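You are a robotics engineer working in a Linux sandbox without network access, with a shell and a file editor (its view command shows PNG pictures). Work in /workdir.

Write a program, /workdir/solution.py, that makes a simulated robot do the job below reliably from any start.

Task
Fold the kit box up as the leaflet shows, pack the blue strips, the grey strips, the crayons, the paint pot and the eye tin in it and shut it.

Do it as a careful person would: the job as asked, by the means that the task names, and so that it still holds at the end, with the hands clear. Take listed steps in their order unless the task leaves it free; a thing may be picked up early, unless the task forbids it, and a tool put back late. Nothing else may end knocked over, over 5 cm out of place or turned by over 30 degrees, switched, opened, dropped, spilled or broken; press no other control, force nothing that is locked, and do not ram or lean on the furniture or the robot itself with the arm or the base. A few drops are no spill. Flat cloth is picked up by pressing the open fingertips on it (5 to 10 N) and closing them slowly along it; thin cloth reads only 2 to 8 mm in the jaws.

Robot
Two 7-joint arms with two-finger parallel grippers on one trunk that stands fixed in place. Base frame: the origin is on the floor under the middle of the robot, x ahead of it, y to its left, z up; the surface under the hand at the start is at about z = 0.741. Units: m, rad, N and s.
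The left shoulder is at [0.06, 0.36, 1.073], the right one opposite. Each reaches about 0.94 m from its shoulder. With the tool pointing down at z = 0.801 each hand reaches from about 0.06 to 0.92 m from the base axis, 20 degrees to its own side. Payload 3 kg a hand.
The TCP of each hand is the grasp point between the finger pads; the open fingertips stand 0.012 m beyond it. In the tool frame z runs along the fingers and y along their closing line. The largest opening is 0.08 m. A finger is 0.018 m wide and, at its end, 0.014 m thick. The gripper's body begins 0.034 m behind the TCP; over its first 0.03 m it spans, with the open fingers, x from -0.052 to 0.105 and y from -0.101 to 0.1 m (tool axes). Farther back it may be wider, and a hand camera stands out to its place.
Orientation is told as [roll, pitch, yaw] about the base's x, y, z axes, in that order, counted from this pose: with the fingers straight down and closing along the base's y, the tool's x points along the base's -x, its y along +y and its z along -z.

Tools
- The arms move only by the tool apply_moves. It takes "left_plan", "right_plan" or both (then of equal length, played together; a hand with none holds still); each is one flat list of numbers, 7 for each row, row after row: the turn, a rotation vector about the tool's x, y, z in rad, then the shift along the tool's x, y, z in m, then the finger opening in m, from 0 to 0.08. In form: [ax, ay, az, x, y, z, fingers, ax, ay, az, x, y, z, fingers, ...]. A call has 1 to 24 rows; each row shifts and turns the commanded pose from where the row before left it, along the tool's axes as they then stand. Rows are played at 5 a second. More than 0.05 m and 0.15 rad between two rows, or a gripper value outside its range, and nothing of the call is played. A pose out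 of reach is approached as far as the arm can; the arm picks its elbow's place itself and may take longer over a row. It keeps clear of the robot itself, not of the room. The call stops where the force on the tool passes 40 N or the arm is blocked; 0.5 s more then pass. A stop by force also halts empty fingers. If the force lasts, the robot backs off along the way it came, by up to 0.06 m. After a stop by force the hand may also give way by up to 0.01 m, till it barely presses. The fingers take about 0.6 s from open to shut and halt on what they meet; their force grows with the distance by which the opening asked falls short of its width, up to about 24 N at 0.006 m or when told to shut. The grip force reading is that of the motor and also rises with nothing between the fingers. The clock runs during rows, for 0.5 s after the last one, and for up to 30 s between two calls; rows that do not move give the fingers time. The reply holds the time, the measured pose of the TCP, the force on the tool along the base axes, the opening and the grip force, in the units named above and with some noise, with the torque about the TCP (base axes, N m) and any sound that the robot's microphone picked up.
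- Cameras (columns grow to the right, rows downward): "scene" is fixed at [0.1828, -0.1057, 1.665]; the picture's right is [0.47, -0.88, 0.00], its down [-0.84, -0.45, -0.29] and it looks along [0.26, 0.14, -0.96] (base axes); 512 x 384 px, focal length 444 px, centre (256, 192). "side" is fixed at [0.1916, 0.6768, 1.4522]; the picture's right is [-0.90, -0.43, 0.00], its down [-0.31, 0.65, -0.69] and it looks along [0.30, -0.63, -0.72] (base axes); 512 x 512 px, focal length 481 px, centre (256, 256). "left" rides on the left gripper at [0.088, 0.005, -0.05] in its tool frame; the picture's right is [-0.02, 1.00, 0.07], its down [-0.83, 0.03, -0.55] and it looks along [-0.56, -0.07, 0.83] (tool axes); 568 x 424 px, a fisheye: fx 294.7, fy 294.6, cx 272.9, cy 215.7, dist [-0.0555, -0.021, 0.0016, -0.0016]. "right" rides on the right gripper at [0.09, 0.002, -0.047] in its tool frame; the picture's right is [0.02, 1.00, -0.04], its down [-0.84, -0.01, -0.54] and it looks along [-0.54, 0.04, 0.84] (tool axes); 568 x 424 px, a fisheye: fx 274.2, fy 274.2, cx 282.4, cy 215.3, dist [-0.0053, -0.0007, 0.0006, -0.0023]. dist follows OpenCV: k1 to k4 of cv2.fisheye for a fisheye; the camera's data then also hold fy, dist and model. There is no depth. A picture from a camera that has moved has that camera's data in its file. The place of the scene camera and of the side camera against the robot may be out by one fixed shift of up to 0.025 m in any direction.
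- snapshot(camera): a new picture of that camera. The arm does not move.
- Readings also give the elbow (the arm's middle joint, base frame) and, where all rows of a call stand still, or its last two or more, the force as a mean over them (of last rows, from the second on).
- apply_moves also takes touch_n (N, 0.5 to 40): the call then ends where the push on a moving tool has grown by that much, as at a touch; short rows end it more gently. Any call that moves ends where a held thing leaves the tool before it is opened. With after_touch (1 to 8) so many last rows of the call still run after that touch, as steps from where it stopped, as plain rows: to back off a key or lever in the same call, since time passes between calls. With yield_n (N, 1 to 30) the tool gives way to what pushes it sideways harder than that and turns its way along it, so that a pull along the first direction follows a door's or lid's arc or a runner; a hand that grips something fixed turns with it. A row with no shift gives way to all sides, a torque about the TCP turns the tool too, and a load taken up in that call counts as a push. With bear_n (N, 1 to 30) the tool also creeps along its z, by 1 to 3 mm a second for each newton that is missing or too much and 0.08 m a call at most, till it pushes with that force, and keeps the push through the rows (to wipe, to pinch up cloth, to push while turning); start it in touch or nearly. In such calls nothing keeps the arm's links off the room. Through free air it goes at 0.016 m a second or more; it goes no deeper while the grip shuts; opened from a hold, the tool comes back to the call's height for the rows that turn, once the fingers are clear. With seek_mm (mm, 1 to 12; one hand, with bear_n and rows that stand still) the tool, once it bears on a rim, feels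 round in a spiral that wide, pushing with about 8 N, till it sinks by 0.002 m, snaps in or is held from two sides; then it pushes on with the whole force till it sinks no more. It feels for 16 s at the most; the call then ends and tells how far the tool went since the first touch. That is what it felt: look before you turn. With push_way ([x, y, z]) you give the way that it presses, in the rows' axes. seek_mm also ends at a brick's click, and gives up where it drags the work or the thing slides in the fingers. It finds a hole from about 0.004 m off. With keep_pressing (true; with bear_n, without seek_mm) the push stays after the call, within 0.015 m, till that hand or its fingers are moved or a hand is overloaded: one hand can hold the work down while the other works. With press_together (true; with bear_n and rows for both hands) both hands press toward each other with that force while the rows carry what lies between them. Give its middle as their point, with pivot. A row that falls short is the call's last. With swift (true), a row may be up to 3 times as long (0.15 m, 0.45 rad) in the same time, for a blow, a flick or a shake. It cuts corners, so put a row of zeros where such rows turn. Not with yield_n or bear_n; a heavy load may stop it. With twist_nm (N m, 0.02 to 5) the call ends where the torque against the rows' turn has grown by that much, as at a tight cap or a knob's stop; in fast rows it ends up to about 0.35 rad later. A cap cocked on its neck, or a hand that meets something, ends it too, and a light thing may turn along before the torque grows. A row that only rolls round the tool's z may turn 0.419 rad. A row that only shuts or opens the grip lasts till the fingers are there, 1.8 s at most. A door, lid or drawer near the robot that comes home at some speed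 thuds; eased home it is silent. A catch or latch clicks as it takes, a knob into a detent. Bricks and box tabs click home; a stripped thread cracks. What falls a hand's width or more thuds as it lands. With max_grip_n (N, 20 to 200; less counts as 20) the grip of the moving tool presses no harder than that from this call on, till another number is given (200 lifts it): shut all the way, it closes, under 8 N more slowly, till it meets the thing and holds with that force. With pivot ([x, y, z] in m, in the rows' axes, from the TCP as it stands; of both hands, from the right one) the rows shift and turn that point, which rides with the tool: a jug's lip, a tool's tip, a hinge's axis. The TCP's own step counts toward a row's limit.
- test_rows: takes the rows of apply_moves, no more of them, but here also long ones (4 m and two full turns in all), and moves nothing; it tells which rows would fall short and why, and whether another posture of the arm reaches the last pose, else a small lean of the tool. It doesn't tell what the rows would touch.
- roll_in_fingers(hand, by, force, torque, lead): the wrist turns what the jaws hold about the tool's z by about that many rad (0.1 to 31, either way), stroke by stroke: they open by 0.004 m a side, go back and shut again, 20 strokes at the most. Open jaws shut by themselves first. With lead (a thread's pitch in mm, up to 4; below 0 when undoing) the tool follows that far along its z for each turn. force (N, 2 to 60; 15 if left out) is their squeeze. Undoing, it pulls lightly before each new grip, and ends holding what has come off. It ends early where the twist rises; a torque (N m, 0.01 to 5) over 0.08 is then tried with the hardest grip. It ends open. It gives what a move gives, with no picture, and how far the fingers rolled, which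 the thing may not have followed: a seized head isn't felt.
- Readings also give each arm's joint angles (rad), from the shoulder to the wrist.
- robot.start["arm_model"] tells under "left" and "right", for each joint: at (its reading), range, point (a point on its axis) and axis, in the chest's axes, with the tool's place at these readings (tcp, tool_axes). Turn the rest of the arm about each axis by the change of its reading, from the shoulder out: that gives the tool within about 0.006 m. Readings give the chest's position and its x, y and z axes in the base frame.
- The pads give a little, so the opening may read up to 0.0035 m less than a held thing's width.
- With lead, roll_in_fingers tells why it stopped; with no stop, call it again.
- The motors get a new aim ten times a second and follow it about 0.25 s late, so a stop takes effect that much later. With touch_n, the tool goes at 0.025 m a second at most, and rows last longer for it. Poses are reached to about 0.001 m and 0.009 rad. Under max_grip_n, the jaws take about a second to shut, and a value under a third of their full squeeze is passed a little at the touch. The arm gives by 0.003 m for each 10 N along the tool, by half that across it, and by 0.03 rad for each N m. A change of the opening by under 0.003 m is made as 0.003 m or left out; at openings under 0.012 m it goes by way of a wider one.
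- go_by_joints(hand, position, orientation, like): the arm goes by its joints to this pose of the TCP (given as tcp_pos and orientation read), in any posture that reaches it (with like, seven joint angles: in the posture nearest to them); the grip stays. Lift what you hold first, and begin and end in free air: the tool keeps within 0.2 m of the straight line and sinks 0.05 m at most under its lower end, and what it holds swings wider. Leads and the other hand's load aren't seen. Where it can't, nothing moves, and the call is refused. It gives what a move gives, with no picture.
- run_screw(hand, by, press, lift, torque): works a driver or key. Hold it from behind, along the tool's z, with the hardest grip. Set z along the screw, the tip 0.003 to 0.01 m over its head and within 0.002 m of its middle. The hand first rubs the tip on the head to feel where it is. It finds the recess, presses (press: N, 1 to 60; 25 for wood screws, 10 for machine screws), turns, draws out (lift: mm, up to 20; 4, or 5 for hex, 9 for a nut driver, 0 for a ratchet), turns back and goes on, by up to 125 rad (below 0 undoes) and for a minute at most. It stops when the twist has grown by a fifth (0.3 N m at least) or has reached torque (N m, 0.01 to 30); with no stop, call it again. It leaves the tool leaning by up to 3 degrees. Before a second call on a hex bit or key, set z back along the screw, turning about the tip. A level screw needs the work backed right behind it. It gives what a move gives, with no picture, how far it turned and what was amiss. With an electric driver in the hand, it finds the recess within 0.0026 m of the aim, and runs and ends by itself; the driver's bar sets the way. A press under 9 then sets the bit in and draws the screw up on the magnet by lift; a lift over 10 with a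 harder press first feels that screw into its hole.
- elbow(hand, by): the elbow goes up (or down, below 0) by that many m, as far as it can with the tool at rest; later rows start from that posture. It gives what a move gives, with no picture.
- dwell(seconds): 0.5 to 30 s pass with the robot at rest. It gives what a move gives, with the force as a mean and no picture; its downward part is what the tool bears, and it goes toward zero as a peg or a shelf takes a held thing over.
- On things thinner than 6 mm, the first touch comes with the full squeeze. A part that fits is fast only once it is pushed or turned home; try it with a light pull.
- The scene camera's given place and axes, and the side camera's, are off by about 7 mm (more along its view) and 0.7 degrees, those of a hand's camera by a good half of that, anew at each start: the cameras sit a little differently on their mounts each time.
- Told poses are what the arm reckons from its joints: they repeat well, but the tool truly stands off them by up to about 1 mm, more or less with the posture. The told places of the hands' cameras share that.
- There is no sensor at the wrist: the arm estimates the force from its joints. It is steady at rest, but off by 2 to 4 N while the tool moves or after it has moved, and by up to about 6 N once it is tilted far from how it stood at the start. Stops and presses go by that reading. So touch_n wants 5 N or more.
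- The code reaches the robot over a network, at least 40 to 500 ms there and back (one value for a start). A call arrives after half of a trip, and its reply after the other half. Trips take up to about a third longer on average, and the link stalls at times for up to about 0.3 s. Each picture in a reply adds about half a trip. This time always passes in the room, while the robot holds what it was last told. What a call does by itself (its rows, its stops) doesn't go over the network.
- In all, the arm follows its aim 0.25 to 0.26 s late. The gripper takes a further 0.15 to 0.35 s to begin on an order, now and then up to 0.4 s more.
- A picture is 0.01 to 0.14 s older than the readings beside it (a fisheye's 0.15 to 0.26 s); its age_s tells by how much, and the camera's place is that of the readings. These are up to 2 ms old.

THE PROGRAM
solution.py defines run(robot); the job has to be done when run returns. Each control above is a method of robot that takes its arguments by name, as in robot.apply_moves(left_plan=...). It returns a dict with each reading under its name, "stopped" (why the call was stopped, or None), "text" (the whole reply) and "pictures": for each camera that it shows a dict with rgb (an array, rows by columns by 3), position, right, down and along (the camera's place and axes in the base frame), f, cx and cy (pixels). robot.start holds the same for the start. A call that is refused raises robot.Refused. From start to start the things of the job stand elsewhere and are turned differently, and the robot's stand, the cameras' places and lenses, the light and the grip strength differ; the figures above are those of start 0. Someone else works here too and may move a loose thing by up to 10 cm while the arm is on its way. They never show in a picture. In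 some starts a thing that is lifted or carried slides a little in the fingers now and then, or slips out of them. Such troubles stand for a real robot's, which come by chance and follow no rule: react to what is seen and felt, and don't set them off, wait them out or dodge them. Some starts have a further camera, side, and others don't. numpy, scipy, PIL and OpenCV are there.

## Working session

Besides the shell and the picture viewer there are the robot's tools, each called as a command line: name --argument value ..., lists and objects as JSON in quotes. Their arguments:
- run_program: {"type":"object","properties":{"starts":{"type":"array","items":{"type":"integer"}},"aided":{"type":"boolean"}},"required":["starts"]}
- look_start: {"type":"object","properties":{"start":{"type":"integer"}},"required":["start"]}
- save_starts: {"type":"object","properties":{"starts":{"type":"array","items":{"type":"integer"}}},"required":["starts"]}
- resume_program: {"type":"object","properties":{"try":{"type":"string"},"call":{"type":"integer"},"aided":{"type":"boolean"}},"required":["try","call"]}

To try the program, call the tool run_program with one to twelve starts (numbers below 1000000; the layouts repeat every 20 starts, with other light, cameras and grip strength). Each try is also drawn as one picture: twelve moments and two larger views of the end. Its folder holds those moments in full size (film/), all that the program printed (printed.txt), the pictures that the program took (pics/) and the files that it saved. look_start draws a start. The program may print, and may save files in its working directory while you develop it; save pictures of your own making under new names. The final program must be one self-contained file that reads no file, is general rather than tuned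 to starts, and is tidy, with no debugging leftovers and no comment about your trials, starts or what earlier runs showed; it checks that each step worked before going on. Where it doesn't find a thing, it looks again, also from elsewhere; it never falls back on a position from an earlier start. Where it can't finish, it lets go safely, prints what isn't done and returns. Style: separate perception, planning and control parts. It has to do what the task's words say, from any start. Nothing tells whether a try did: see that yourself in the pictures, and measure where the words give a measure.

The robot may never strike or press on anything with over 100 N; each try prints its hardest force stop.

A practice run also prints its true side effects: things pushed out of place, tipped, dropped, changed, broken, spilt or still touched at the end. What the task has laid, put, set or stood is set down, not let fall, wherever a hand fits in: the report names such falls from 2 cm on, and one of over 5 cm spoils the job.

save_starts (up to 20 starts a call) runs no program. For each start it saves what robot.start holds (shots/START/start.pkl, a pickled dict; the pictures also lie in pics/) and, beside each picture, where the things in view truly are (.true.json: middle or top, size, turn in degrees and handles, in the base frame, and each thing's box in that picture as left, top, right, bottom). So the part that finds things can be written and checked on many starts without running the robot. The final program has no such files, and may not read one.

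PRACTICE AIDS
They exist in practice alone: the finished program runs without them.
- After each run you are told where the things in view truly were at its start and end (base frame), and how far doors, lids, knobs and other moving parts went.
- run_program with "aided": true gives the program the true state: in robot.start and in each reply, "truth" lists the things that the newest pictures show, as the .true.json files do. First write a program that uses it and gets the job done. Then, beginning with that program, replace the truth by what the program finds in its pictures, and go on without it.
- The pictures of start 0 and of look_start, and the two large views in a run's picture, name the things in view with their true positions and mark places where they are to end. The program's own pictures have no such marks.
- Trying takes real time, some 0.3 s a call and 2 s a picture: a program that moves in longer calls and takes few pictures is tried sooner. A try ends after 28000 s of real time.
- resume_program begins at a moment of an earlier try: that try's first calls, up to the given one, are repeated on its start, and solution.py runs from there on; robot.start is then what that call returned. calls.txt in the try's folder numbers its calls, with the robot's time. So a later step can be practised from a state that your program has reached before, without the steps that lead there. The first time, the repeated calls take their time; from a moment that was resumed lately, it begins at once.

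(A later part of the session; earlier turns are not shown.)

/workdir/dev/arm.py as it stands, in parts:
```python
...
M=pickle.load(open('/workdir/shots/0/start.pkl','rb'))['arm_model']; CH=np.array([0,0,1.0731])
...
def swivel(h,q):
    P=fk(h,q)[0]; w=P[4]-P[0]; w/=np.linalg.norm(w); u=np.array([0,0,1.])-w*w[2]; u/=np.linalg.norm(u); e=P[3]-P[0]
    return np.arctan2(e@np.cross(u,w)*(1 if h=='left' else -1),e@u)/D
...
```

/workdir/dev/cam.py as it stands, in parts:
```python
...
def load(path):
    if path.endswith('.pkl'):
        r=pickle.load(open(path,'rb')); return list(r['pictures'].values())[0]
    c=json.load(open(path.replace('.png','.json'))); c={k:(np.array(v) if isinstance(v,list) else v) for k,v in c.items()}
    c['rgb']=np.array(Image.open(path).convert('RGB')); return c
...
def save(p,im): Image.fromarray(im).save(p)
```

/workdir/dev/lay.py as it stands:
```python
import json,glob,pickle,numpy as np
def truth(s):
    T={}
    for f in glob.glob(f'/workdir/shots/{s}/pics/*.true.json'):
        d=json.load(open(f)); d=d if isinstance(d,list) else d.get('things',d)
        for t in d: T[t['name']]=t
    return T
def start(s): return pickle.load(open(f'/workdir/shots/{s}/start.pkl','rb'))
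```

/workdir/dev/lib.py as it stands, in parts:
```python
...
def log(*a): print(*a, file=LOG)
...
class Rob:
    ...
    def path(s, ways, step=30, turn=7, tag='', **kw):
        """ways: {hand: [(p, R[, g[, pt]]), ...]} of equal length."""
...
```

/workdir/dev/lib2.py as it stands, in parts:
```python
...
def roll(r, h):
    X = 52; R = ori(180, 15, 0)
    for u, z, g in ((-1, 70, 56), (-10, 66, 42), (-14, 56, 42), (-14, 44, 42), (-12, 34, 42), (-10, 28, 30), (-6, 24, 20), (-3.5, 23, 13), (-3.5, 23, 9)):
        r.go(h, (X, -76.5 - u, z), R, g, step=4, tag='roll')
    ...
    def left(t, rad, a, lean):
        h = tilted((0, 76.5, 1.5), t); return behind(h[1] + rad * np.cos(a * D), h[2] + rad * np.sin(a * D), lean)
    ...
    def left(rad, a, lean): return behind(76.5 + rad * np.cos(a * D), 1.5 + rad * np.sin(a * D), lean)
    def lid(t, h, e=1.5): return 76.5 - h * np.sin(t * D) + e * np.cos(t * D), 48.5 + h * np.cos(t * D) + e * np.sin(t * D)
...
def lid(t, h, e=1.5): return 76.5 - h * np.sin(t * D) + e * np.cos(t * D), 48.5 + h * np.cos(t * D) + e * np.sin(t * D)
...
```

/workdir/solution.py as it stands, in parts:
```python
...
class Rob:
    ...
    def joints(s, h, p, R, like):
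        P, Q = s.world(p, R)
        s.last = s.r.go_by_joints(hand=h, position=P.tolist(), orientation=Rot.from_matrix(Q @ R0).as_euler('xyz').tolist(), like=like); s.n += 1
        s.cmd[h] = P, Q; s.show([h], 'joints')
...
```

View /workdir/dev/all_left.png

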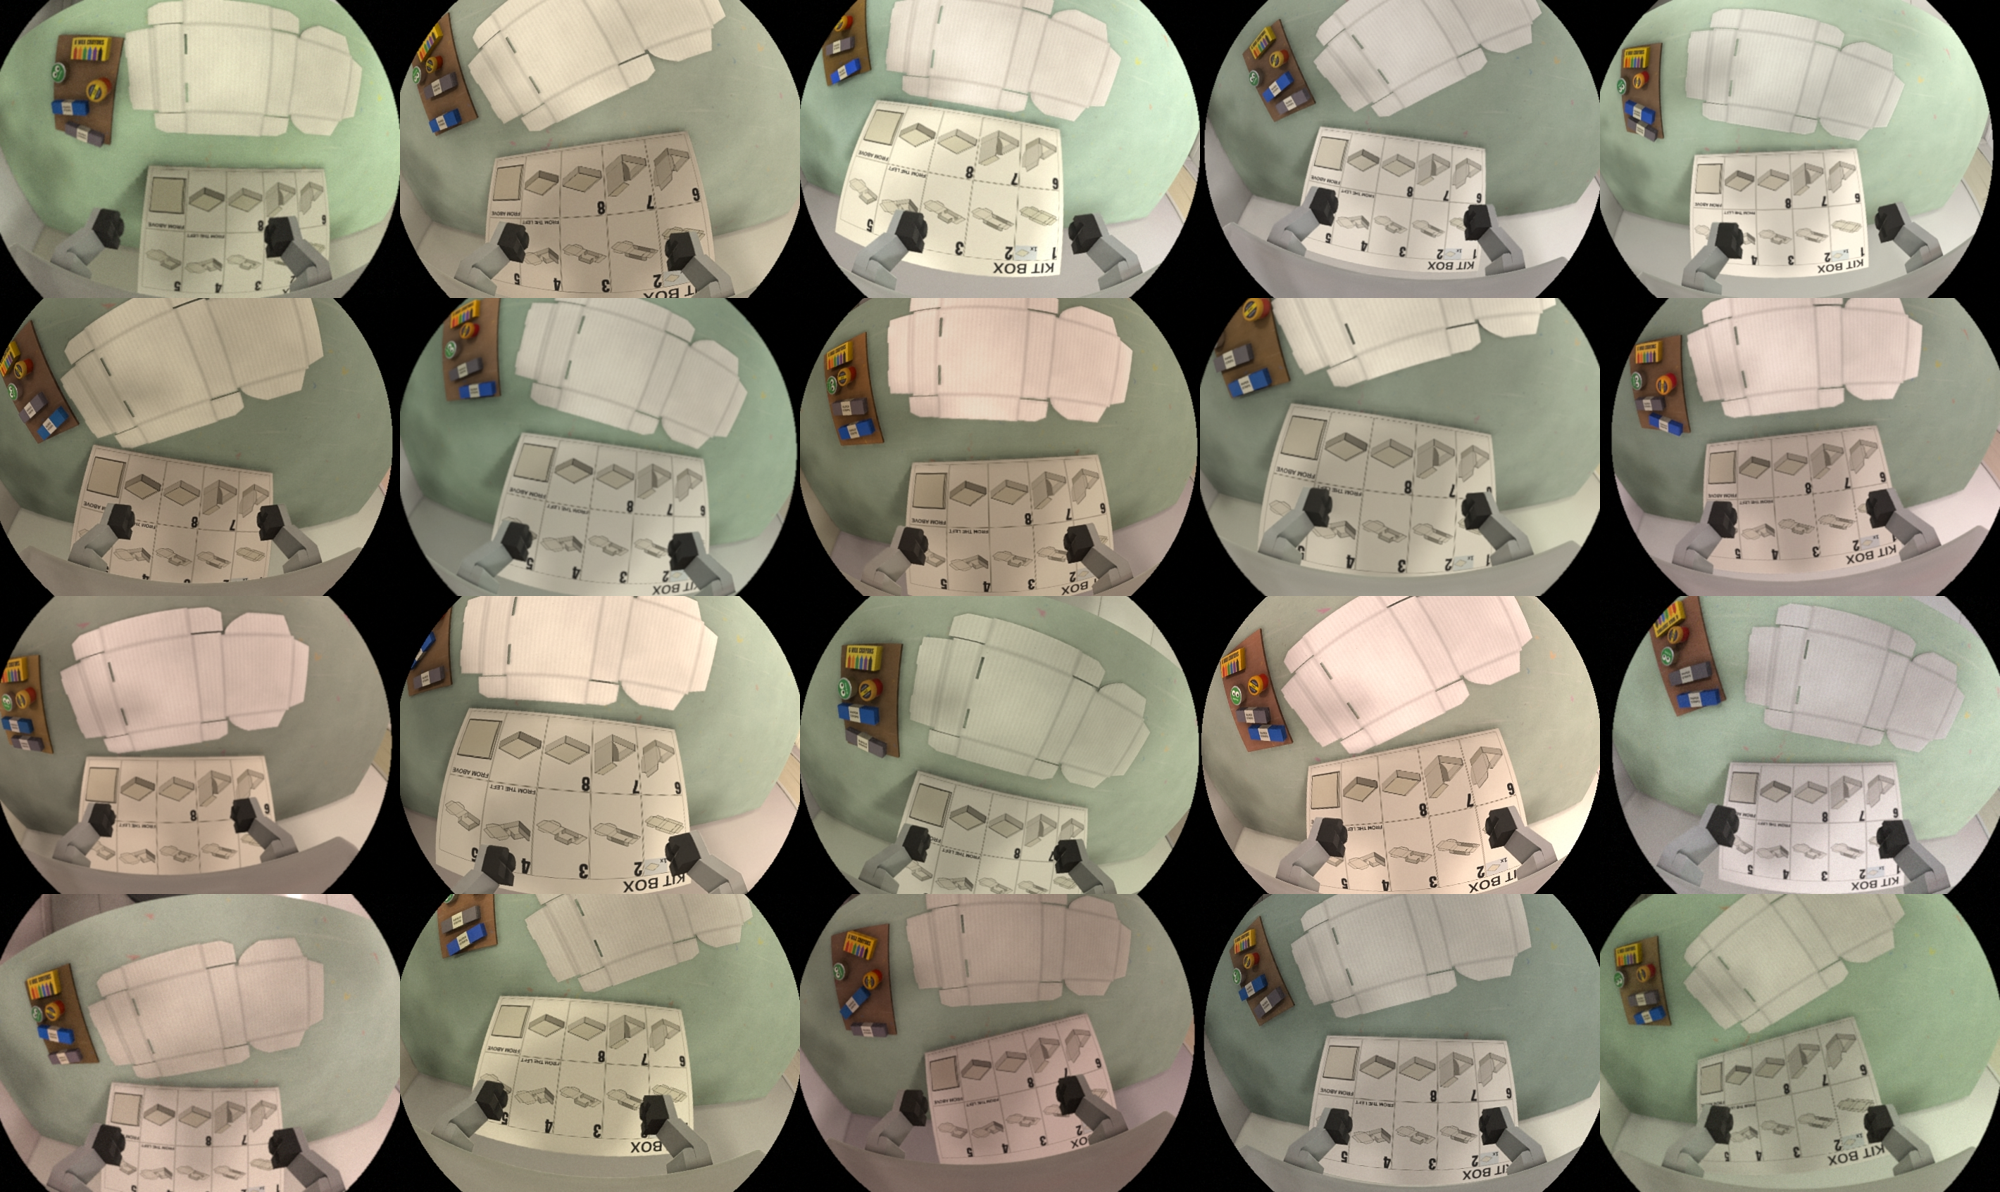

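View /workdir/dev/all_scene.png

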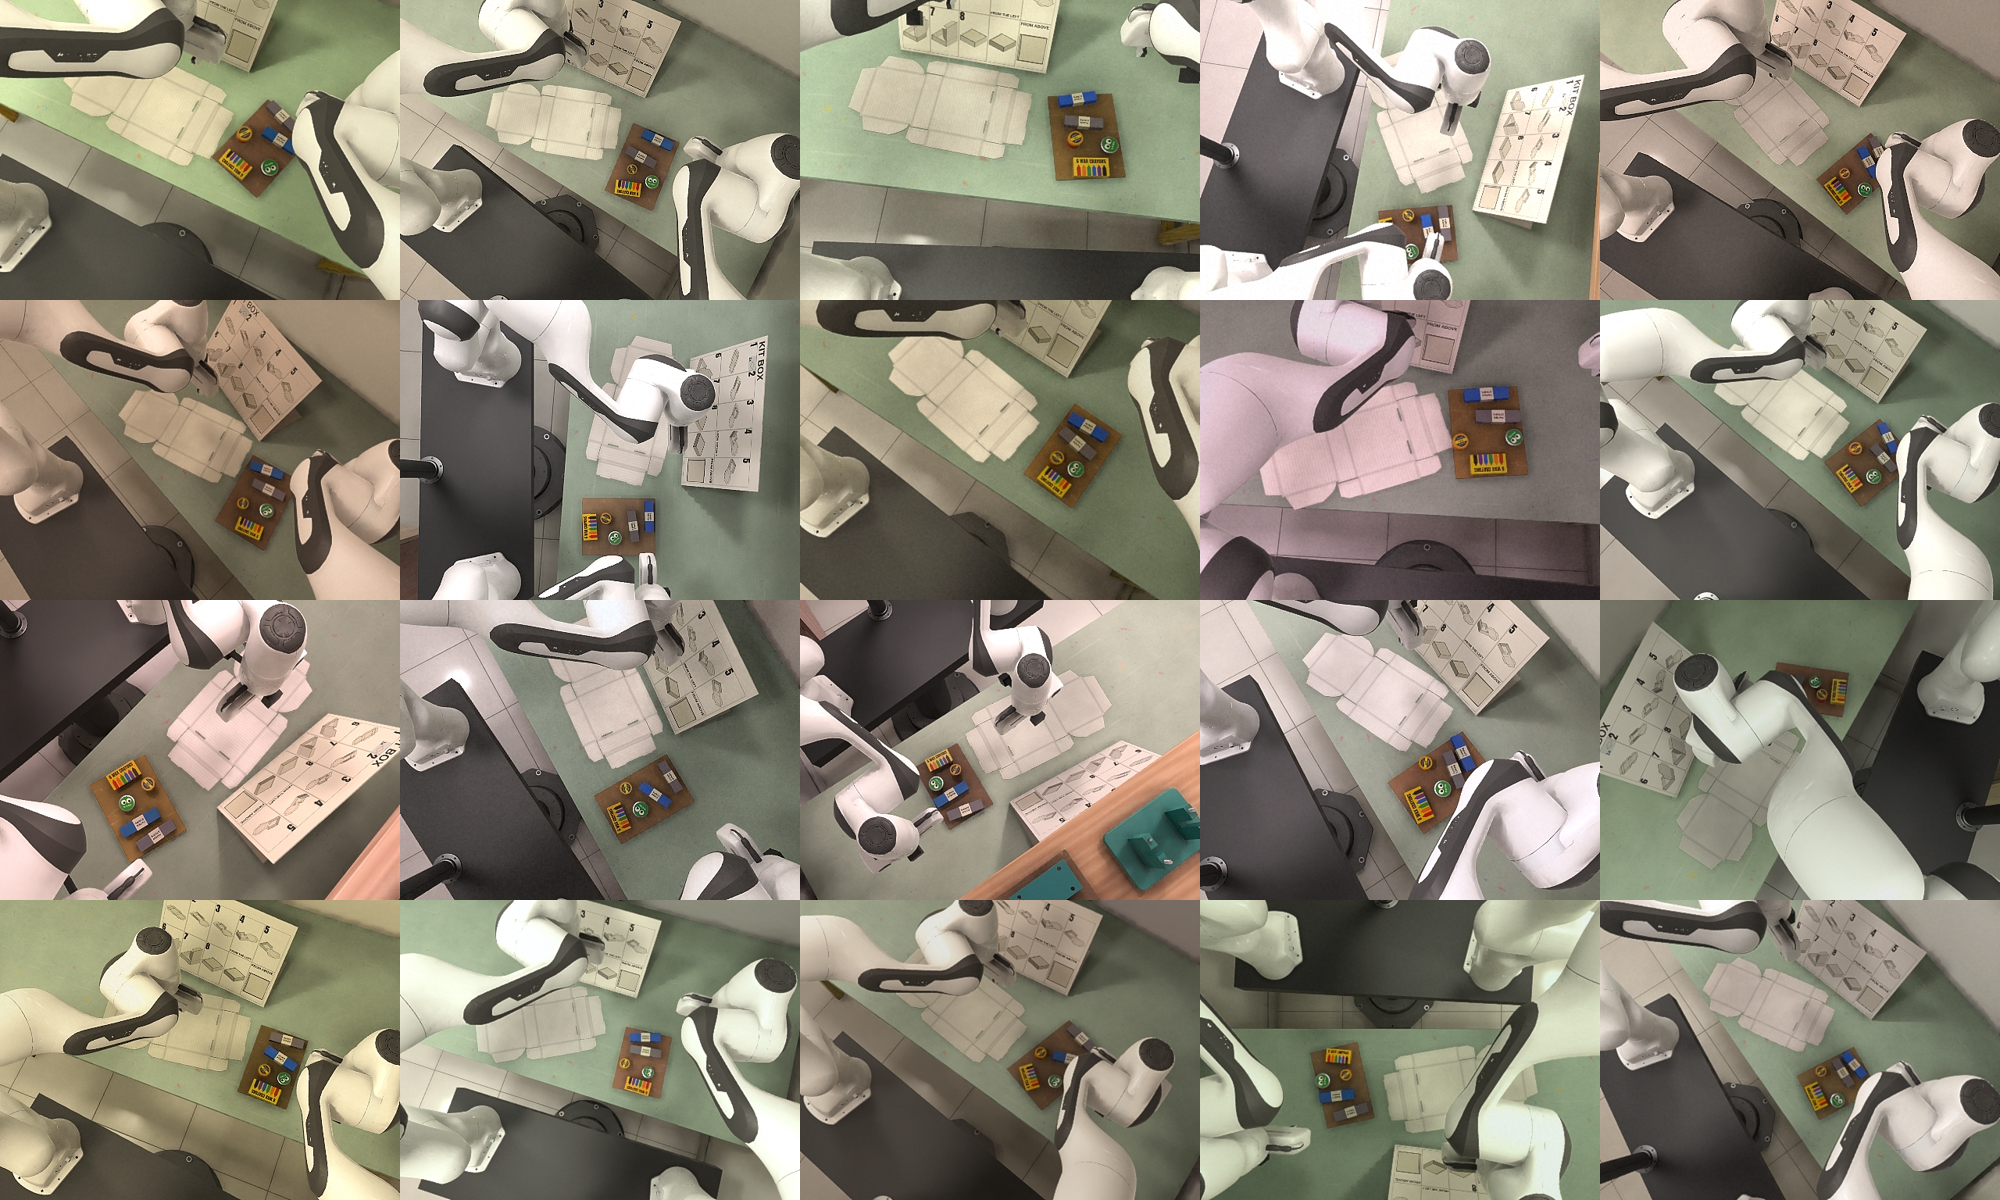

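```bash
cd /workdir/dev; python3 - <<'E'
from lay import *; from cam import *
ims=[]
for f in ('/workdir/shots/15/pics/000_left.png','/workdir/shots/17/pics/000_left.png','/workdir/runs/044_start0/pics/261_right.png'):
    import os,glob
    if not os.path.exists(f): f=glob.glob(os.path.dirname(f)+'/*left.png')[0]
    c=load(f); L=np.log(c['rgb'].astype(np.float32)+8)
    g=L[...,1]-0.65*L[...,0]-0.35*L[...,2]
    m=np.median(g[100:300,150:400])
    ims.append(np.vstack([c['rgb'],np.repeat(np.clip(128+(g-m)*600,0,255)[...,None],3,2).astype(np.uint8)]))
save('/tmp/a.png',np.hstack(ims))
print({k:v for k,v in start(0)['pictures']['left'].items() if k!='rgb'})
E
```

```text
{'position': array([0.4143, 0.1269, 1.0927]), 'right': array([ 0.0166,  0.9972, -0.0726]), 'down': array([0.8306, 0.0266, 0.5562]), 'along': array([ 0.5565, -0.0697, -0.8279]), 'f': 294.7, 'cx': 272.9, 'cy': 215.7, 'fy': 294.6, 'dist': array([-0.0555, -0.021 ,  0.0016, -0.0016]), 'model': 'fisheye', 'age_s': 0.221}
```

View /tmp/a.png

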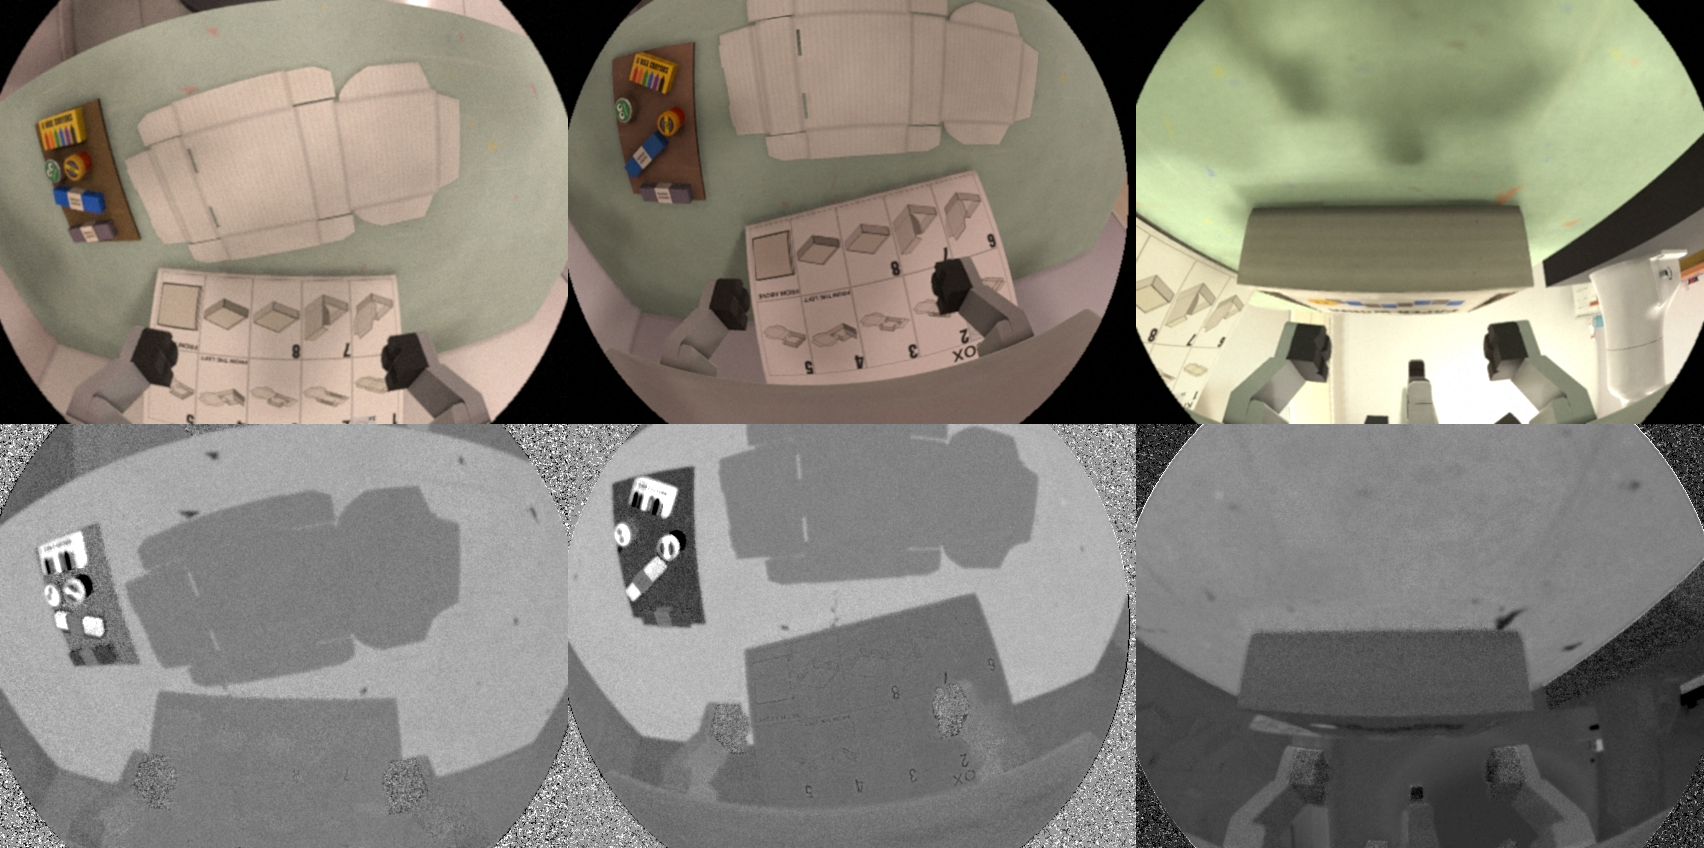

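```bash
mkdir -p /workdir/src && cd /workdir/src && cat > 1_models.py <<'E'
"""Fold the kit box, pack the five things in it and shut it.

Lengths are in mm and angles in degrees. The box's frame lies on the table under
the middle of its base, with x away from the robot and y toward the lid.
"""
from collections import namedtuple
from dataclasses import dataclass, field, replace

import cv2
import numpy as np
from scipy import ndimage
from scipy.spatial.transform import Rotation

LEFT, RIGHT = HANDS = ("left", "right")


class Trouble(Exception):
    """A step did not go as it should."""


# ------------------------------------------------------------------ geometry

def vec(*values):
    return np.array(values, float)


UP = vec(0, 0, 1)
FINGERS_DOWN = np.diag([-1.0, 1.0, -1.0])


def sin(angle):
    return np.sin(np.radians(angle))


def cos(angle):
    return np.cos(np.radians(angle))


def unit(v):
    return v / (np.linalg.norm(v, axis=-1, keepdims=True) + 1e-12)


def wrap(angle, period=360):
    return (angle + period / 2) % period - period / 2


def turn(axis, angle):
    return Rotation.from_euler(axis, angle, degrees=True).as_matrix()


def attitude(yaw, lean=0, toward=0):
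    """Tool axes: fingers down at this yaw, then the wrist leant toward a bearing."""
    return turn("z", toward) @ turn("y", lean) @ turn("z", yaw - toward) @ FINGERS_DOWN


@dataclass(frozen=True)
class Frame:
    """An upright frame within the base frame."""
    origin: np.ndarray
    yaw: float = 0.0

    @property
    def axes(self):
        return turn("z", self.yaw)

    def to_base(self, points):
        return self.origin + np.asarray(points, float) @ self.axes.T

    def from_base(self, points):
        return (np.asarray(points, float) - self.origin) @ self.axes


def prism(outline, low, high):
    """The half-spaces (normals, offsets) of a convex outline drawn out along z."""
    corners = np.c_[outline, np.zeros(len(outline))]
    normals = unit(np.cross(np.roll(corners, -1, 0) - corners, UP))
    normals *= np.sign(normals[0] @ (corners[0] - corners.mean(0)))
    return np.r_[normals, [UP, -UP]], np.r_[(normals * corners).sum(1), high, -low]


def placed(solid, axes, origin):
    normals = solid[0] @ axes.T
    return normals, solid[1] + normals @ origin


def rays_hit(solids, eye, rays):
    hit = np.zeros(len(rays), bool)
    for normals, offsets in solids:
        slope = rays @ normals.T + 1e-12
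        reach = (offsets - normals @ eye) / slope
        enter = np.where(slope < 0, reach, 0).max(1, initial=0)
        hit |= enter < np.where(slope > 0, reach, np.inf).min(1)
    return hit


def oblong(x0, x1, y0, y1):
    return np.array([(x0, y0), (x1, y0), (x1, y1), (x0, y1)], float)


def along_outline(outline, spacing):
    """Evenly spaced points on a closed outline, and its direction at each."""
    points, directions = [], []
    for a, b in zip(outline, np.roll(outline, -1, 0)):
        count = max(1, round(np.linalg.norm(b - a) / spacing))
        points += [a + (b - a) * (k + 0.5) / count for k in range(count)]
        directions += [unit(b - a)] * count
    return np.array(points), np.array(directions)


# ------------------------------------------------- shapes of the box and hand

CARD = 3.0
WALL = 47.0
HALF_X, HALF_Y = 81.5, 76.5
LID_HALF, LID_LENGTH = 76.5, 143.5

Panel = namedtuple("Panel", "parent outward crease outline")


def cut_blank():
    """The panels of the flat blank; each is creased `crease` mm along `outward`."""
    back, front = vec(0, 1, 0), vec(0, -1, 0)
    panels = {
        "base": Panel(None, back, 0, oblong(-HALF_X, HALF_X, -HALF_Y, HALF_Y)),
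        "front wall": Panel("base", front, HALF_Y, oblong(-HALF_X, HALF_X, -123.5, -HALF_Y)),
        "wall top": Panel("front wall", front, 123.5, oblong(-79, 79, -130.5, -123.5)),
        "inner wall": Panel("wall top", front, 130.5,
                            vec((-79, -130.5), (-76, -175.5), (76, -175.5), (79, -130.5))),
        "back wall": Panel("base", back, HALF_Y, oblong(-HALF_X, HALF_X, HALF_Y, 123.5)),
        "lid": Panel("back wall", back, 123.5, oblong(-LID_HALF, LID_HALF, 123.5, 267)),
        "tuck": Panel("lid", back, 267, vec((-70.5, 267), (70.5, 267), (59.5, 305.5), (-59.5, 305.5))),
    }
    front_ear = vec((84.5, -73), (126.5, -73), (126.5, -115), (116.5, -133), (84.5, -133))
    back_ear = vec((84.5, 73), (126.5, 73), (126.5, 108), (116.5, 127), (84.5, 127))
    wing = vec((76.5, 129.5), (84, 131.5), (92, 137), (98, 143.5), (108, 158), (115.5, 174),
               (115.5, 245), (76.5, 260))
    for end, sign in (("near", -1), ("far", 1)):
        mirror, outward, side = (sign, 1), vec(sign, 0, 0), f"{end} side"
        panels[side] = Panel("base", outward, HALF_X, oblong(HALF_X, 128.5, -73, 73) * mirror)
        panels[f"{end} front ear"] = Panel(side, front, 73, front_ear * mirror)
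        panels[f"{end} back ear"] = Panel(side, back, 73, back_ear * mirror)
        panels[f"{end} wing"] = Panel("lid", outward, LID_HALF, wing * mirror)
        panels[f"{end} tab"] = Panel("inner wall", front, 175.5, oblong(28, 61, -178.5, -175.5) * mirror)
    return panels


PANELS = cut_blank()
SLABS = {name: prism(panel.outline, 0, CARD) for name, panel in PANELS.items()}
RIMS = {name: along_outline(np.c_[panel.outline, [CARD / 2] * len(panel.outline)], 4)
        for name, panel in PANELS.items()}


def hangs_on(name, other):
    return name is not None and (name == other or hangs_on(PANELS[name].parent, other))


@dataclass(frozen=True)
class Box:
    """Where the box is and how far each of its creases is folded."""
    frame: Frame
    folds: dict = field(default_factory=dict)

    def fold(self, name):
        return self.folds.get(name, 0.0)

    def folded(self, folds):
        return replace(self, folds={**self.folds, **folds})

    def moved(self, shift, yaw=0.0):
        return replace(self, frame=Frame(self.frame.origin + shift, self.frame.yaw + yaw))

    def placements(self):
        """For each panel, the (axes, origin) that take the flat blank to the base frame."""
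        result = {None: (self.frame.axes, self.frame.origin)}
        for name, panel in PANELS.items():
            axes, origin = result[panel.parent]
            point, axis = crease_line(name)
            bend = Rotation.from_rotvec(axis * np.radians(self.fold(name))).as_matrix()
            result[name] = axes @ bend, origin + axes @ (point - bend @ point)
        del result[None]
        return result

    def solids(self):
        return [placed(SLABS[name], *where) for name, where in self.placements().items()]


def crease_line(name):
    panel = PANELS[name]
    return panel.outward * panel.crease + UP * CARD / 2, np.cross(panel.outward, UP)


def hand_solids(tcp, axes, opening):
    """A gripper with its camera and wrist, drawn a little large."""
    blocks = [(-26, 26, -105, 105, -60, -31), (-35, 35, -105, 105, -104, -52),
              (-56, -30, -19, 19, -89, -42), (-60, 60, -60, 60, -300, -100)]
    for thickness, low, high in ((18, -6, 15), (30, -34, -3)):
        inner, outer = opening / 2 - 3, opening / 2 + thickness
        blocks += [(-13, 13, inner, outer, low, high), (-13, 13, -outer, -inner, low, high)]
    blocks += [(76, 116, -20, 22, -89, -45), (30, 85, -9, 11, -104, -61)]
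    return [placed(prism(oblong(*block[:4]), *block[4:]), axes, tcp) for block in blocks]


E
cat > 2_perception.py <<'E'
# ---------------------------------------------------------------- perception

CONTRAST = 0.05  # a clear step in greenness between card and table


class View:
    """One picture of a hand camera, with the hands that may stand in its way."""

    def __init__(self, camera, picture, hands, mount):
        self.camera, self.picture, self.hands, self.mount = camera, picture, hands, mount
        self.rgb = np.asarray(picture["rgb"], np.float32)
        red, green, blue = np.moveaxis(np.log(cv2.GaussianBlur(self.rgb, (0, 0), 0.7) + 8), 2, 0)
        self.greenness = green - 0.65 * red - 0.35 * blue
        lit = (cv2.GaussianBlur(self.rgb, (0, 0), 1.5).max(2) > 22).astype(np.uint8)
        self.greenness[cv2.erode(lit, np.ones((5, 5), np.uint8)) == 0] = np.nan
        self.told_axes = np.stack([picture[k] for k in ("right", "down", "along")], 1)

    @property
    def eye(self):
        return 1000 * np.asarray(self.picture["position"]) + self.told_axes @ self.mount[:3]

    @property
    def axes(self):
        return self.told_axes @ Rotation.from_rotvec(np.radians(self.mount[3:])).as_matrix()

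    def project(self, points):
        lens = self.picture
        x, y, z = np.moveaxis((points - self.eye) @ self.axes, -1, 0)
        radius = np.hypot(x, y) + 1e-9
        angle = np.arctan2(radius, z)
        if lens.get("model") == "fisheye":
            spread = angle * np.polyval([*lens["dist"][::-1], 1], angle ** 2)
        else:
            spread = np.tan(angle)
        scale = np.where(angle < 1.3, spread, 10) / radius
        return lens["cx"] + lens["f"] * scale * x - 0.5, lens["cy"] + lens.get("fy", lens["f"]) * scale * y - 0.5

    def sample(self, image, points):
        """The image's values at a 2-D array of points in space; NaN out of sight."""
        columns, rows = (a.astype(np.float32) for a in self.project(points))
        return cv2.remap(image, columns, rows, cv2.INTER_LINEAR, borderValue=(np.nan,) * 3)


def silhouette(view, box):
    """Points where the box's outline should show, their outward normals and their panels."""
    eye, parts = view.eye, []
    for name, (axes, origin) in box.placements().items():
        points, directions = RIMS[name][0] @ axes.T + origin, RIMS[name][1] @ axes.T
        across = np.cross(unit(points - eye), directions)
        broadside = np.linalg.norm(across, axis=1) > 0.35
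        for normals in (unit(across[broadside]), -unit(across[broadside])):
            face = np.sign(normals @ axes[:, 2])[:, None] * axes[:, 2] * CARD / 2
            parts.append((points[broadside] + face, normals, np.full(len(normals), name, object)))
    points, normals, names = (np.concatenate(part) for part in zip(*parts))
    solids = box.solids() + view.hands
    for margin in (0.6, 3, 6):
        free = ~rays_hit(solids, eye, points + margin * normals - eye)
        points, normals, names = points[free], normals[free], names[free]
    return points, normals, names


def edge_offsets(view, points, normals, reach):
    """How far along each normal the card gives way to the table, and how clearly (0 to 1)."""
    offsets = np.linspace(-reach - 2, reach + 2, 49)
    pitch = offsets[1] - offsets[0]
    lines = points[:, None] + offsets[:, None] * normals[:, None]
    beside = unit(np.cross(normals, points - view.eye))[:, None]
    profile = np.mean([view.sample(view.greenness, lines + k * beside) for k in (-1.3, 0, 1.3)], 0)
    slope = np.nan_to_num(ndimage.gaussian_filter1d(profile, 0.8 / pitch, axis=1, order=1, mode="nearest"))
    peak = offsets[np.where(np.abs(offsets) <= reach, slope, -1).argmax(1)]
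    step = slope * (np.abs(offsets - peak[:, None]) <= 2)
    weight = np.maximum(step, 0) ** 2 + 1e-12
    clearness = np.clip(step.sum(1) / CONTRAST * 2 - 0.7, 0, 1) * np.isfinite(profile).all(1)
    return (weight * offsets).sum(1) / weight.sum(1), clearness


def search_box(views, box, span, swing, pitch):
    """The pose on a grid round the box's last one that best puts card inside and table outside."""
    steps = np.arange(-span, span + 0.1, pitch)
    shifts = np.array([(x, y, 0) for x in steps for y in steps])
    yaws = np.arange(-swing, swing + 0.1, pitch / 2.5)
    score = np.zeros((len(yaws), len(shifts))) - 1e-3 * np.linalg.norm(shifts, axis=1)
    for view in views:
        points, normals, _ = (part[::3] for part in silhouette(view, box))
        for row, yaw in enumerate(yaws if len(points) else ()):
            outside, inside = (
                view.sample(view.greenness, box.frame.origin + shifts[:, None]
                            + (points + side * normals - box.frame.origin) @ turn("z", yaw).T)
                for side in (pitch, -pitch))
            score[row] += np.nansum(np.clip((outside - inside) / (1.5 * CONTRAST), -1, 1), 1)
    row, column = np.unravel_index(score.argmax(), score.shape)
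    return box.moved(shifts[column], yaws[row])


Fit = namedtuple("Fit", "box agreeing share doubt")


def fit_box(views, box, creases=(), height=False, mounts=False, reaches=(5, 3, 2, 2)):
    """Fit the box's outline to the pictures by robust least squares.

    Free are its place and yaw, the folds of `creases` and, on request, the
    table's height and the cameras' mounts (which are corrected in place).
    """
    mount_of = {view.camera: view.mount for view in views} if mounts else {}
    sigma = np.r_[20, 20, 20 if height else 1e-4, 10, [8] * len(creases), [3, 3, 3, 0.4, 0.4, 0.4] * len(mount_of)]
    total = np.concatenate([np.zeros(4 + len(creases)), *mount_of.values()])
    for reach in reaches:
        rows, misses, clearness = [np.zeros((0, len(sigma)))], [[]], [[]]
        where = box.placements()
        for view in views:
            points, normals, names = silhouette(view, box)
            if not len(points):
                continue
            columns = [normals, np.radians(np.cross(points - box.frame.origin, normals) @ UP)]
            for crease in creases:
                (axes, origin), (point, axis) = where[crease], crease_line(crease)
                lever = np.cross(points - origin - axes @ point, normals) @ (axes @ axis)
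                columns.append(np.radians(lever) * [hangs_on(name, crease) for name in names])
            mounting = -np.c_[normals @ view.axes, np.radians(np.cross(points - view.eye, normals)) @ view.axes]
            columns += [mounting * (camera == view.camera) for camera in mount_of]
            offset, clear = edge_offsets(view, points, normals, reach)
            rows.append(np.column_stack(columns))
            misses.append(offset)
            clearness.append(clear)
        rows, misses, clearness = (np.concatenate(part) for part in (rows, misses, clearness))
        change = np.zeros(len(sigma))
        for scale in np.geomspace(reach, 0.2 * reach, 6):
            weight = clearness / (1 + ((misses - rows @ change) / scale) ** 2) ** 2
            normal = rows.T @ (rows * weight[:, None]) + np.diag(sigma ** -2)
            change = np.linalg.solve(normal, rows.T @ (weight * misses) - total / sigma ** 2)
        total += change
        box = box.moved(change[:3], change[3])
        box = box.folded({name: box.fold(name) + by for name, by in zip(creases, change[4:])})
        for mount, by in zip(mount_of.values(), change[4 + len(creases):].reshape(-1, 6)):
            mount += by
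    agreeing = int(np.sum((clearness > 0.3) & (np.abs(misses - rows @ change) < 1)))
    doubt = dict(zip(("x", "y", "z", "yaw", *creases), np.sqrt(np.diag(np.linalg.inv(normal)))))
    return Fit(box, agreeing, agreeing / max(len(misses), 1), doubt)


E
cd /workdir/dev; cat > prog.py <<'E'
import glob,sys,types
src=''.join(open(f).read() for f in sorted(glob.glob('/workdir/src/[0-9]_*.py')))
exec(compile(src,'/tmp/prog_all.py','exec')); open('/tmp/prog_all.py','w').write(src)
np.set_printoptions(suppress=True,linewidth=200,precision=2)
E
python3 - <<'E'
from prog import *
from lay import truth,start
import time
for s in range(20):
    st=start(s); T=truth(s)['kit box']; t=time.time()
    v=View('left',st['pictures']['left'],hand_solids(np.array(st['left_tcp_pos'])*1000,attitude(0),80)[:-2],np.zeros(6))
    b=Box(Frame(vec(510,190,741),10))
    b=search_box([v],b,170,56,10)
    f=fit_box([v],b,height=True,reaches=(12,8,5,3,2))
    print(s,f.box.frame.origin-np.array(T['centre'])*1000+(0,0,1.5),round(f.box.frame.yaw-T['yaw'],1),f.agreeing,round(f.share,2),round(time.time()-t,1),T['size'])
E
```

```text
0 [0.19 0.72 0.32] -0.2 277 0.75 1.0 [0.163, 0.153, 0.003]
1 [-2.98  1.69  5.05] 0.5 216 0.57 0.9 [0.163, 0.153, 0.003]
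2 [-4.94  3.44  7.02] -0.2 236 0.62 0.9 [0.163, 0.153, 0.003]
3 [ 2.74  3.99 -3.08] -0.9 219 0.58 0.9 [0.163, 0.153, 0.003]
4 [-3.48 -4.16  4.25] 0.7 335 0.9 0.9 [0.163, 0.153, 0.003]
5 [ 6.49  3.54 -0.55] 0.2 272 0.71 1.0 [0.163, 0.153, 0.003]
6 [-4.28 -0.26  5.7 ] 0.4 261 0.71 0.9 [0.163, 0.153, 0.003]
7 [-1.74  4.03  3.8 ] 0.1 238 0.64 0.9 [0.163, 0.153, 0.003]
8 [1.59 2.03 3.38] 0.5 169 0.45 0.9 [0.163, 0.153, 0.003]
9 [-1.71 -4.6   1.75] -0.4 243 0.65 0.8 [0.163, 0.153, 0.003]
10 [ 2.99  0.51 -4.33] 0.0 296 0.79 0.9 [0.163, 0.153, 0.003]
11 [-2.96 -5.62 14.88] 0.6 232 0.62 0.9 [0.163, 0.153, 0.003]
12 [ 6.21 -0.46  2.45] -0.7 316 0.86 0.9 [0.163, 0.153, 0.003]
13 [-4.31  1.92  2.55] 0.1 260 0.69 0.9 [0.163, 0.153, 0.003]
14 [-6.82 -1.41  8.13] -0.2 331 0.89 0.8 [0.163, 0.153, 0.003]
15 [-6.31 -1.01  9.64] 0.1 271 0.72 0.9 [0.163, 0.153, 0.003]
16 [-4.63 -4.63 -0.76] -0.4 184 0.49 0.8 [0.163, 0.153, 0.003]
17 [-3.91  3.7  -1.61] -0.4 224 0.6 0.8 [0.163, 0.153, 0.003]
18 [ 2.99 -0.92 -3.64] -0.7 246 0.65 0.9 [0.163, 0.153, 0.003]
19 [ 1.59 -1.03 -3.86] 0.2 240 0.63 0.9 [0.163, 0.153, 0.003]
```

```bash
cd /workdir/dev; grep -n "joints(" e*.py ../runs/028*/solution.py | head; sed -n '/^def run/,$p' ../runs/028*/solution.py; sed -n '/^def run/,$p' ../runs/035*/solution.py;  sed -n '/^def run/,$p' ../runs/039*/solution.py; python3 - <<'E'
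from arm import *
import glob
for r in ('028','029','030','035','039','043','044'):
    L=[eval(l) for l in open(glob.glob(f'/workdir/runs/{r}*/joints.txt')[0])]
    print(r,' '.join(f"{t[:4]}:{swivel('left',a):.0f}/{swivel('right',b):.0f}" for t,a,b,_ in L[::4]))
print(swivel('left',[-1.65, 0.87, 1.57, 2.62, -1.18, 0.98, 0.06]),swivel('right',[-0.15, 0.71, 1.07, 2.05, -0.83, 0.89, -0.18]))
print(M['left']['range'])
E
```

```text
../runs/028_start0/solution.py:80:    def joints(s, h, p, R, like):
../runs/028_start0/solution.py:82:        s.last = s.r.go_by_joints(hand=h, position=P.tolist(), orientation=Rot.from_matrix(Q @ R0).as_euler('xyz').tolist(), like=like); s.n += 1
def run(robot):
    r = Rob(robot, (0.46, 0.205, 0.7413), 0, 12)
    L, Rr = H
    flap(r, Rr, (-81.5, -62), 180, 47, 90, 137, 22, 20)
    r.unhold(L)
    r.path({L: [((150, 110, 90), ori(-90), 0)], Rr: [((-100, -70, 90), ori(180), 80)]})
    r.truebox()
    hold(r, Rr, (-58, -24), ori(180), n=30)
    flap(r, L, (81.5, 62), 0, 47, -90, 137, 22, 20)
    r.unhold(Rr)
    hold(r, Rr, (0, -110), ori(180), n=20)
    r.snap('side'); r.truebox()
    ear(r, L, 1, 1, 80, g=15)
    ear(r, L, -1, 1, 80, g=17)
    r.unhold(Rr)
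    r.path({L: [((0, 140, 90), ori(0), 80)], Rr: [((0, -110, 90), ori(90), 0)]})
    hold(r, L, (8, 110), ori(0), n=28)
    r.truebox()
    ear(r, Rr, 1, -1, 77, g=15)
    ear(r, Rr, -1, -1, 77, g=15)
    r.go(Rr, (-45, -190, 85), ori(90), 0)
    r.snap('right')
    front(r, Rr)
    r.snap('side')
def run(robot):
    r = Rob(robot, (0.461, 0.206, 0.7413), 0.9, 105)
    L, Rr = H
    R = ori(180, 15, 0)
    p, Q = r.at(Rr)
    r.path({Rr: [(p, Q, 6)] * 10 + [(p, Q, 12)] * 14}, bear_n=30, push_way=[float(x) for x in -r.cmd[Rr][1][2]], keep_pressing=True); tab(r)
    r.dwell(10, [Rr]); tab(r)
    r.by(Rr, [0, 0, 0], g=12, n=10, bear_n=30, push_way=[float(x) for x in -r.cmd[Rr][1][2]]); tab(r)
    p, Q = r.at(Rr)
    r.path({Rr: [(p - UP * k, Q, 12) for k in range(1, 20)]}); tab(r)
    log(r.last['text'][-300:])
    r.go(Rr, (40, -73, 30), R, 12); tab(r)
    r.go(Rr, (40, -73, 30), R, 40); tab(r)
    r.go(Rr, (40, -73, 90), R, 40); tab(r)
    r.dwell(2, [Rr])
    r.snap('right'); r.snap('side')
def run(robot):
    r = Rob(robot, (0.462, 0.131, 0.7413), 0.9, 118)
    L, Rr = H
    hold(r, L, (30, 256), ori(-90, 22, 90), g=60, n=30)
    flap(r, Rr, (-76.5, 186), 180, 39, 90, 160, 22, wait=3, aside=12)
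    r.unhold(L)
    r.path({L: [((130, 240, 90), ori(-90), 0)], Rr: [((-60, 150, 90), ori(90, 20, -90), 0)]})
    r.truebox()
    hold(r, Rr, (-10, 150), ori(90, 20, -90), g=60, n=30)
    flap(r, L, (76.5, 233), 0, 39, -90, 160, 22, wait=3)
    r.truebox()
    flap(r, L, (0, 267), 90, 38.5, 0, 175, 22, wait=20, turn=-90)
    r.snap('side'); r.snap('left')
    r.unhold(Rr); r.by(Rr, [0, 0, 70]); r.truebox()
    r.path({Rr: [((0, -73, 90), ori(180), 40), ((0, -73, 20), ori(180), 40), ((0, -73, 20), ori(180), 7)]})
    r.snap('side')
028 :43/27 tabl:43/27 edge:43/26 :42/24 :54/39 :54/40 :53/40 off:50/40 :50/37 pinc:49/37 in:7/37 :-13/24 :-18/27 out:-18/39 pinc:-18/3 :-18/2 lift:-18/2 lift:-18/2
029 :47/37 out:47/37 pinc:49/37 :33/24 swee:32/26 :32/21 out:32/22 edge:32/19 :32/18 rise:32/20
030 :46/37 out:48/37 pinc:50/37 :32/24 swee:32/27 :32/20 out:32/21 edge:32/20 rise:32/24 roll:32/45 roll:32/45
035 :32/44 :32/44
039 :60/20 :60/26 lift:60/26 lift:60/26 :60/24 :50/28 :51/28 :50/28 over:47/28 edge:30/28 :29/28 up:57/28 :42/27
043 :30/28 tabl:31/28 edge:30/28 off:26/28 :26/32 unde:79/39 push:71/35 :73/35 :74/39 roun:29/30 both:28/29 home:10/30
044 turn:19/39 tuck:34/30 in:23/30
49.92445640899885 34.90862333033087
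[[-2.86234, 2.86234], [-1.72788, 1.72788], [-2.86234, 2.86234], [0.10472, 3.03687], [-2.86234, 2.86234], [-0.57596, 3.12414], [-3.64774, 2.07694]]
```

```bash
cd /workdir; python3 - <<'E'
import pickle
s=pickle.load(open('shots/0/start.pkl','rb'))
print([k for k in s]); print(s['arm_model'].keys(), s['arm_model']['left'].keys()); print(s['chest position'], s['arm_model']['left']['tool_axes'])
E
cat runs/044_start0/calls.txt | tail -18 | cut -c1-200; cat dev/jl.py
```

```text
['stopped', 'text', 't', 'left_tcp_pos', 'left_orientation', 'left_force', 'left_ft_torque', 'left_grip_width', 'left_finger_force', 'left_joint angles', 'left_elbow', 'right_tcp_pos', 'right_orientation', 'right_force', 'right_ft_torque', 'right_grip_width', 'right_finger_force', 'right_joint angles', 'right_elbow', 'chest position', 'chest axes', 'pictures', 'arm_model']
dict_keys(['left', 'right']) dict_keys(['at', 'range', 'point', 'axis', 'slides', 'tcp', 'tool_axes'])
[0.0001, 0.0, 1.0731] [[-1.0, -0.0001, -0.0006], [-0.0001, 1.0, 0.0], [0.0006, 0.0, -1.0]]
190 500.2 s apply_moves
191 500.4 s snapshot
192 503.9 s apply_moves
193 505.2 s apply_moves
194 506.9 s apply_moves
195 508.2 s apply_moves
196 509.2 s apply_moves
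197 510.2 s apply_moves
198 511.2 s apply_moves
199 512.2 s apply_moves
200 513.5 s apply_moves
201 514.9 s apply_moves
202 516.1 s apply_moves
203 536.8 s dwell
204 541.6 s apply_moves
205 572.2 s dwell
206 572.4 s snapshot
207 572.6 s snapshot
import sys,glob
from arm import *
d=sorted(glob.glob('/workdir/runs/'+sys.argv[1]+'*'))[-1]
for i,l in enumerate(open(d+'/joints.txt')):
    t,a,b,s=eval(l); a,b=np.array(a),np.array(b); g=gap(a,b); la,lb=limit('left',a),limit('right',b)
    if g[0]<25 or la[0]<.12 or lb[0]<.12 or t in sys.argv[2:]: print(i,t,'gap %.0f(%d%d)'%g,'sw %.0f %.0f'%(swivel('left',a),swivel('right',b)),'lim %.2f@%d %.2f@%d'%(*la,*lb))
```

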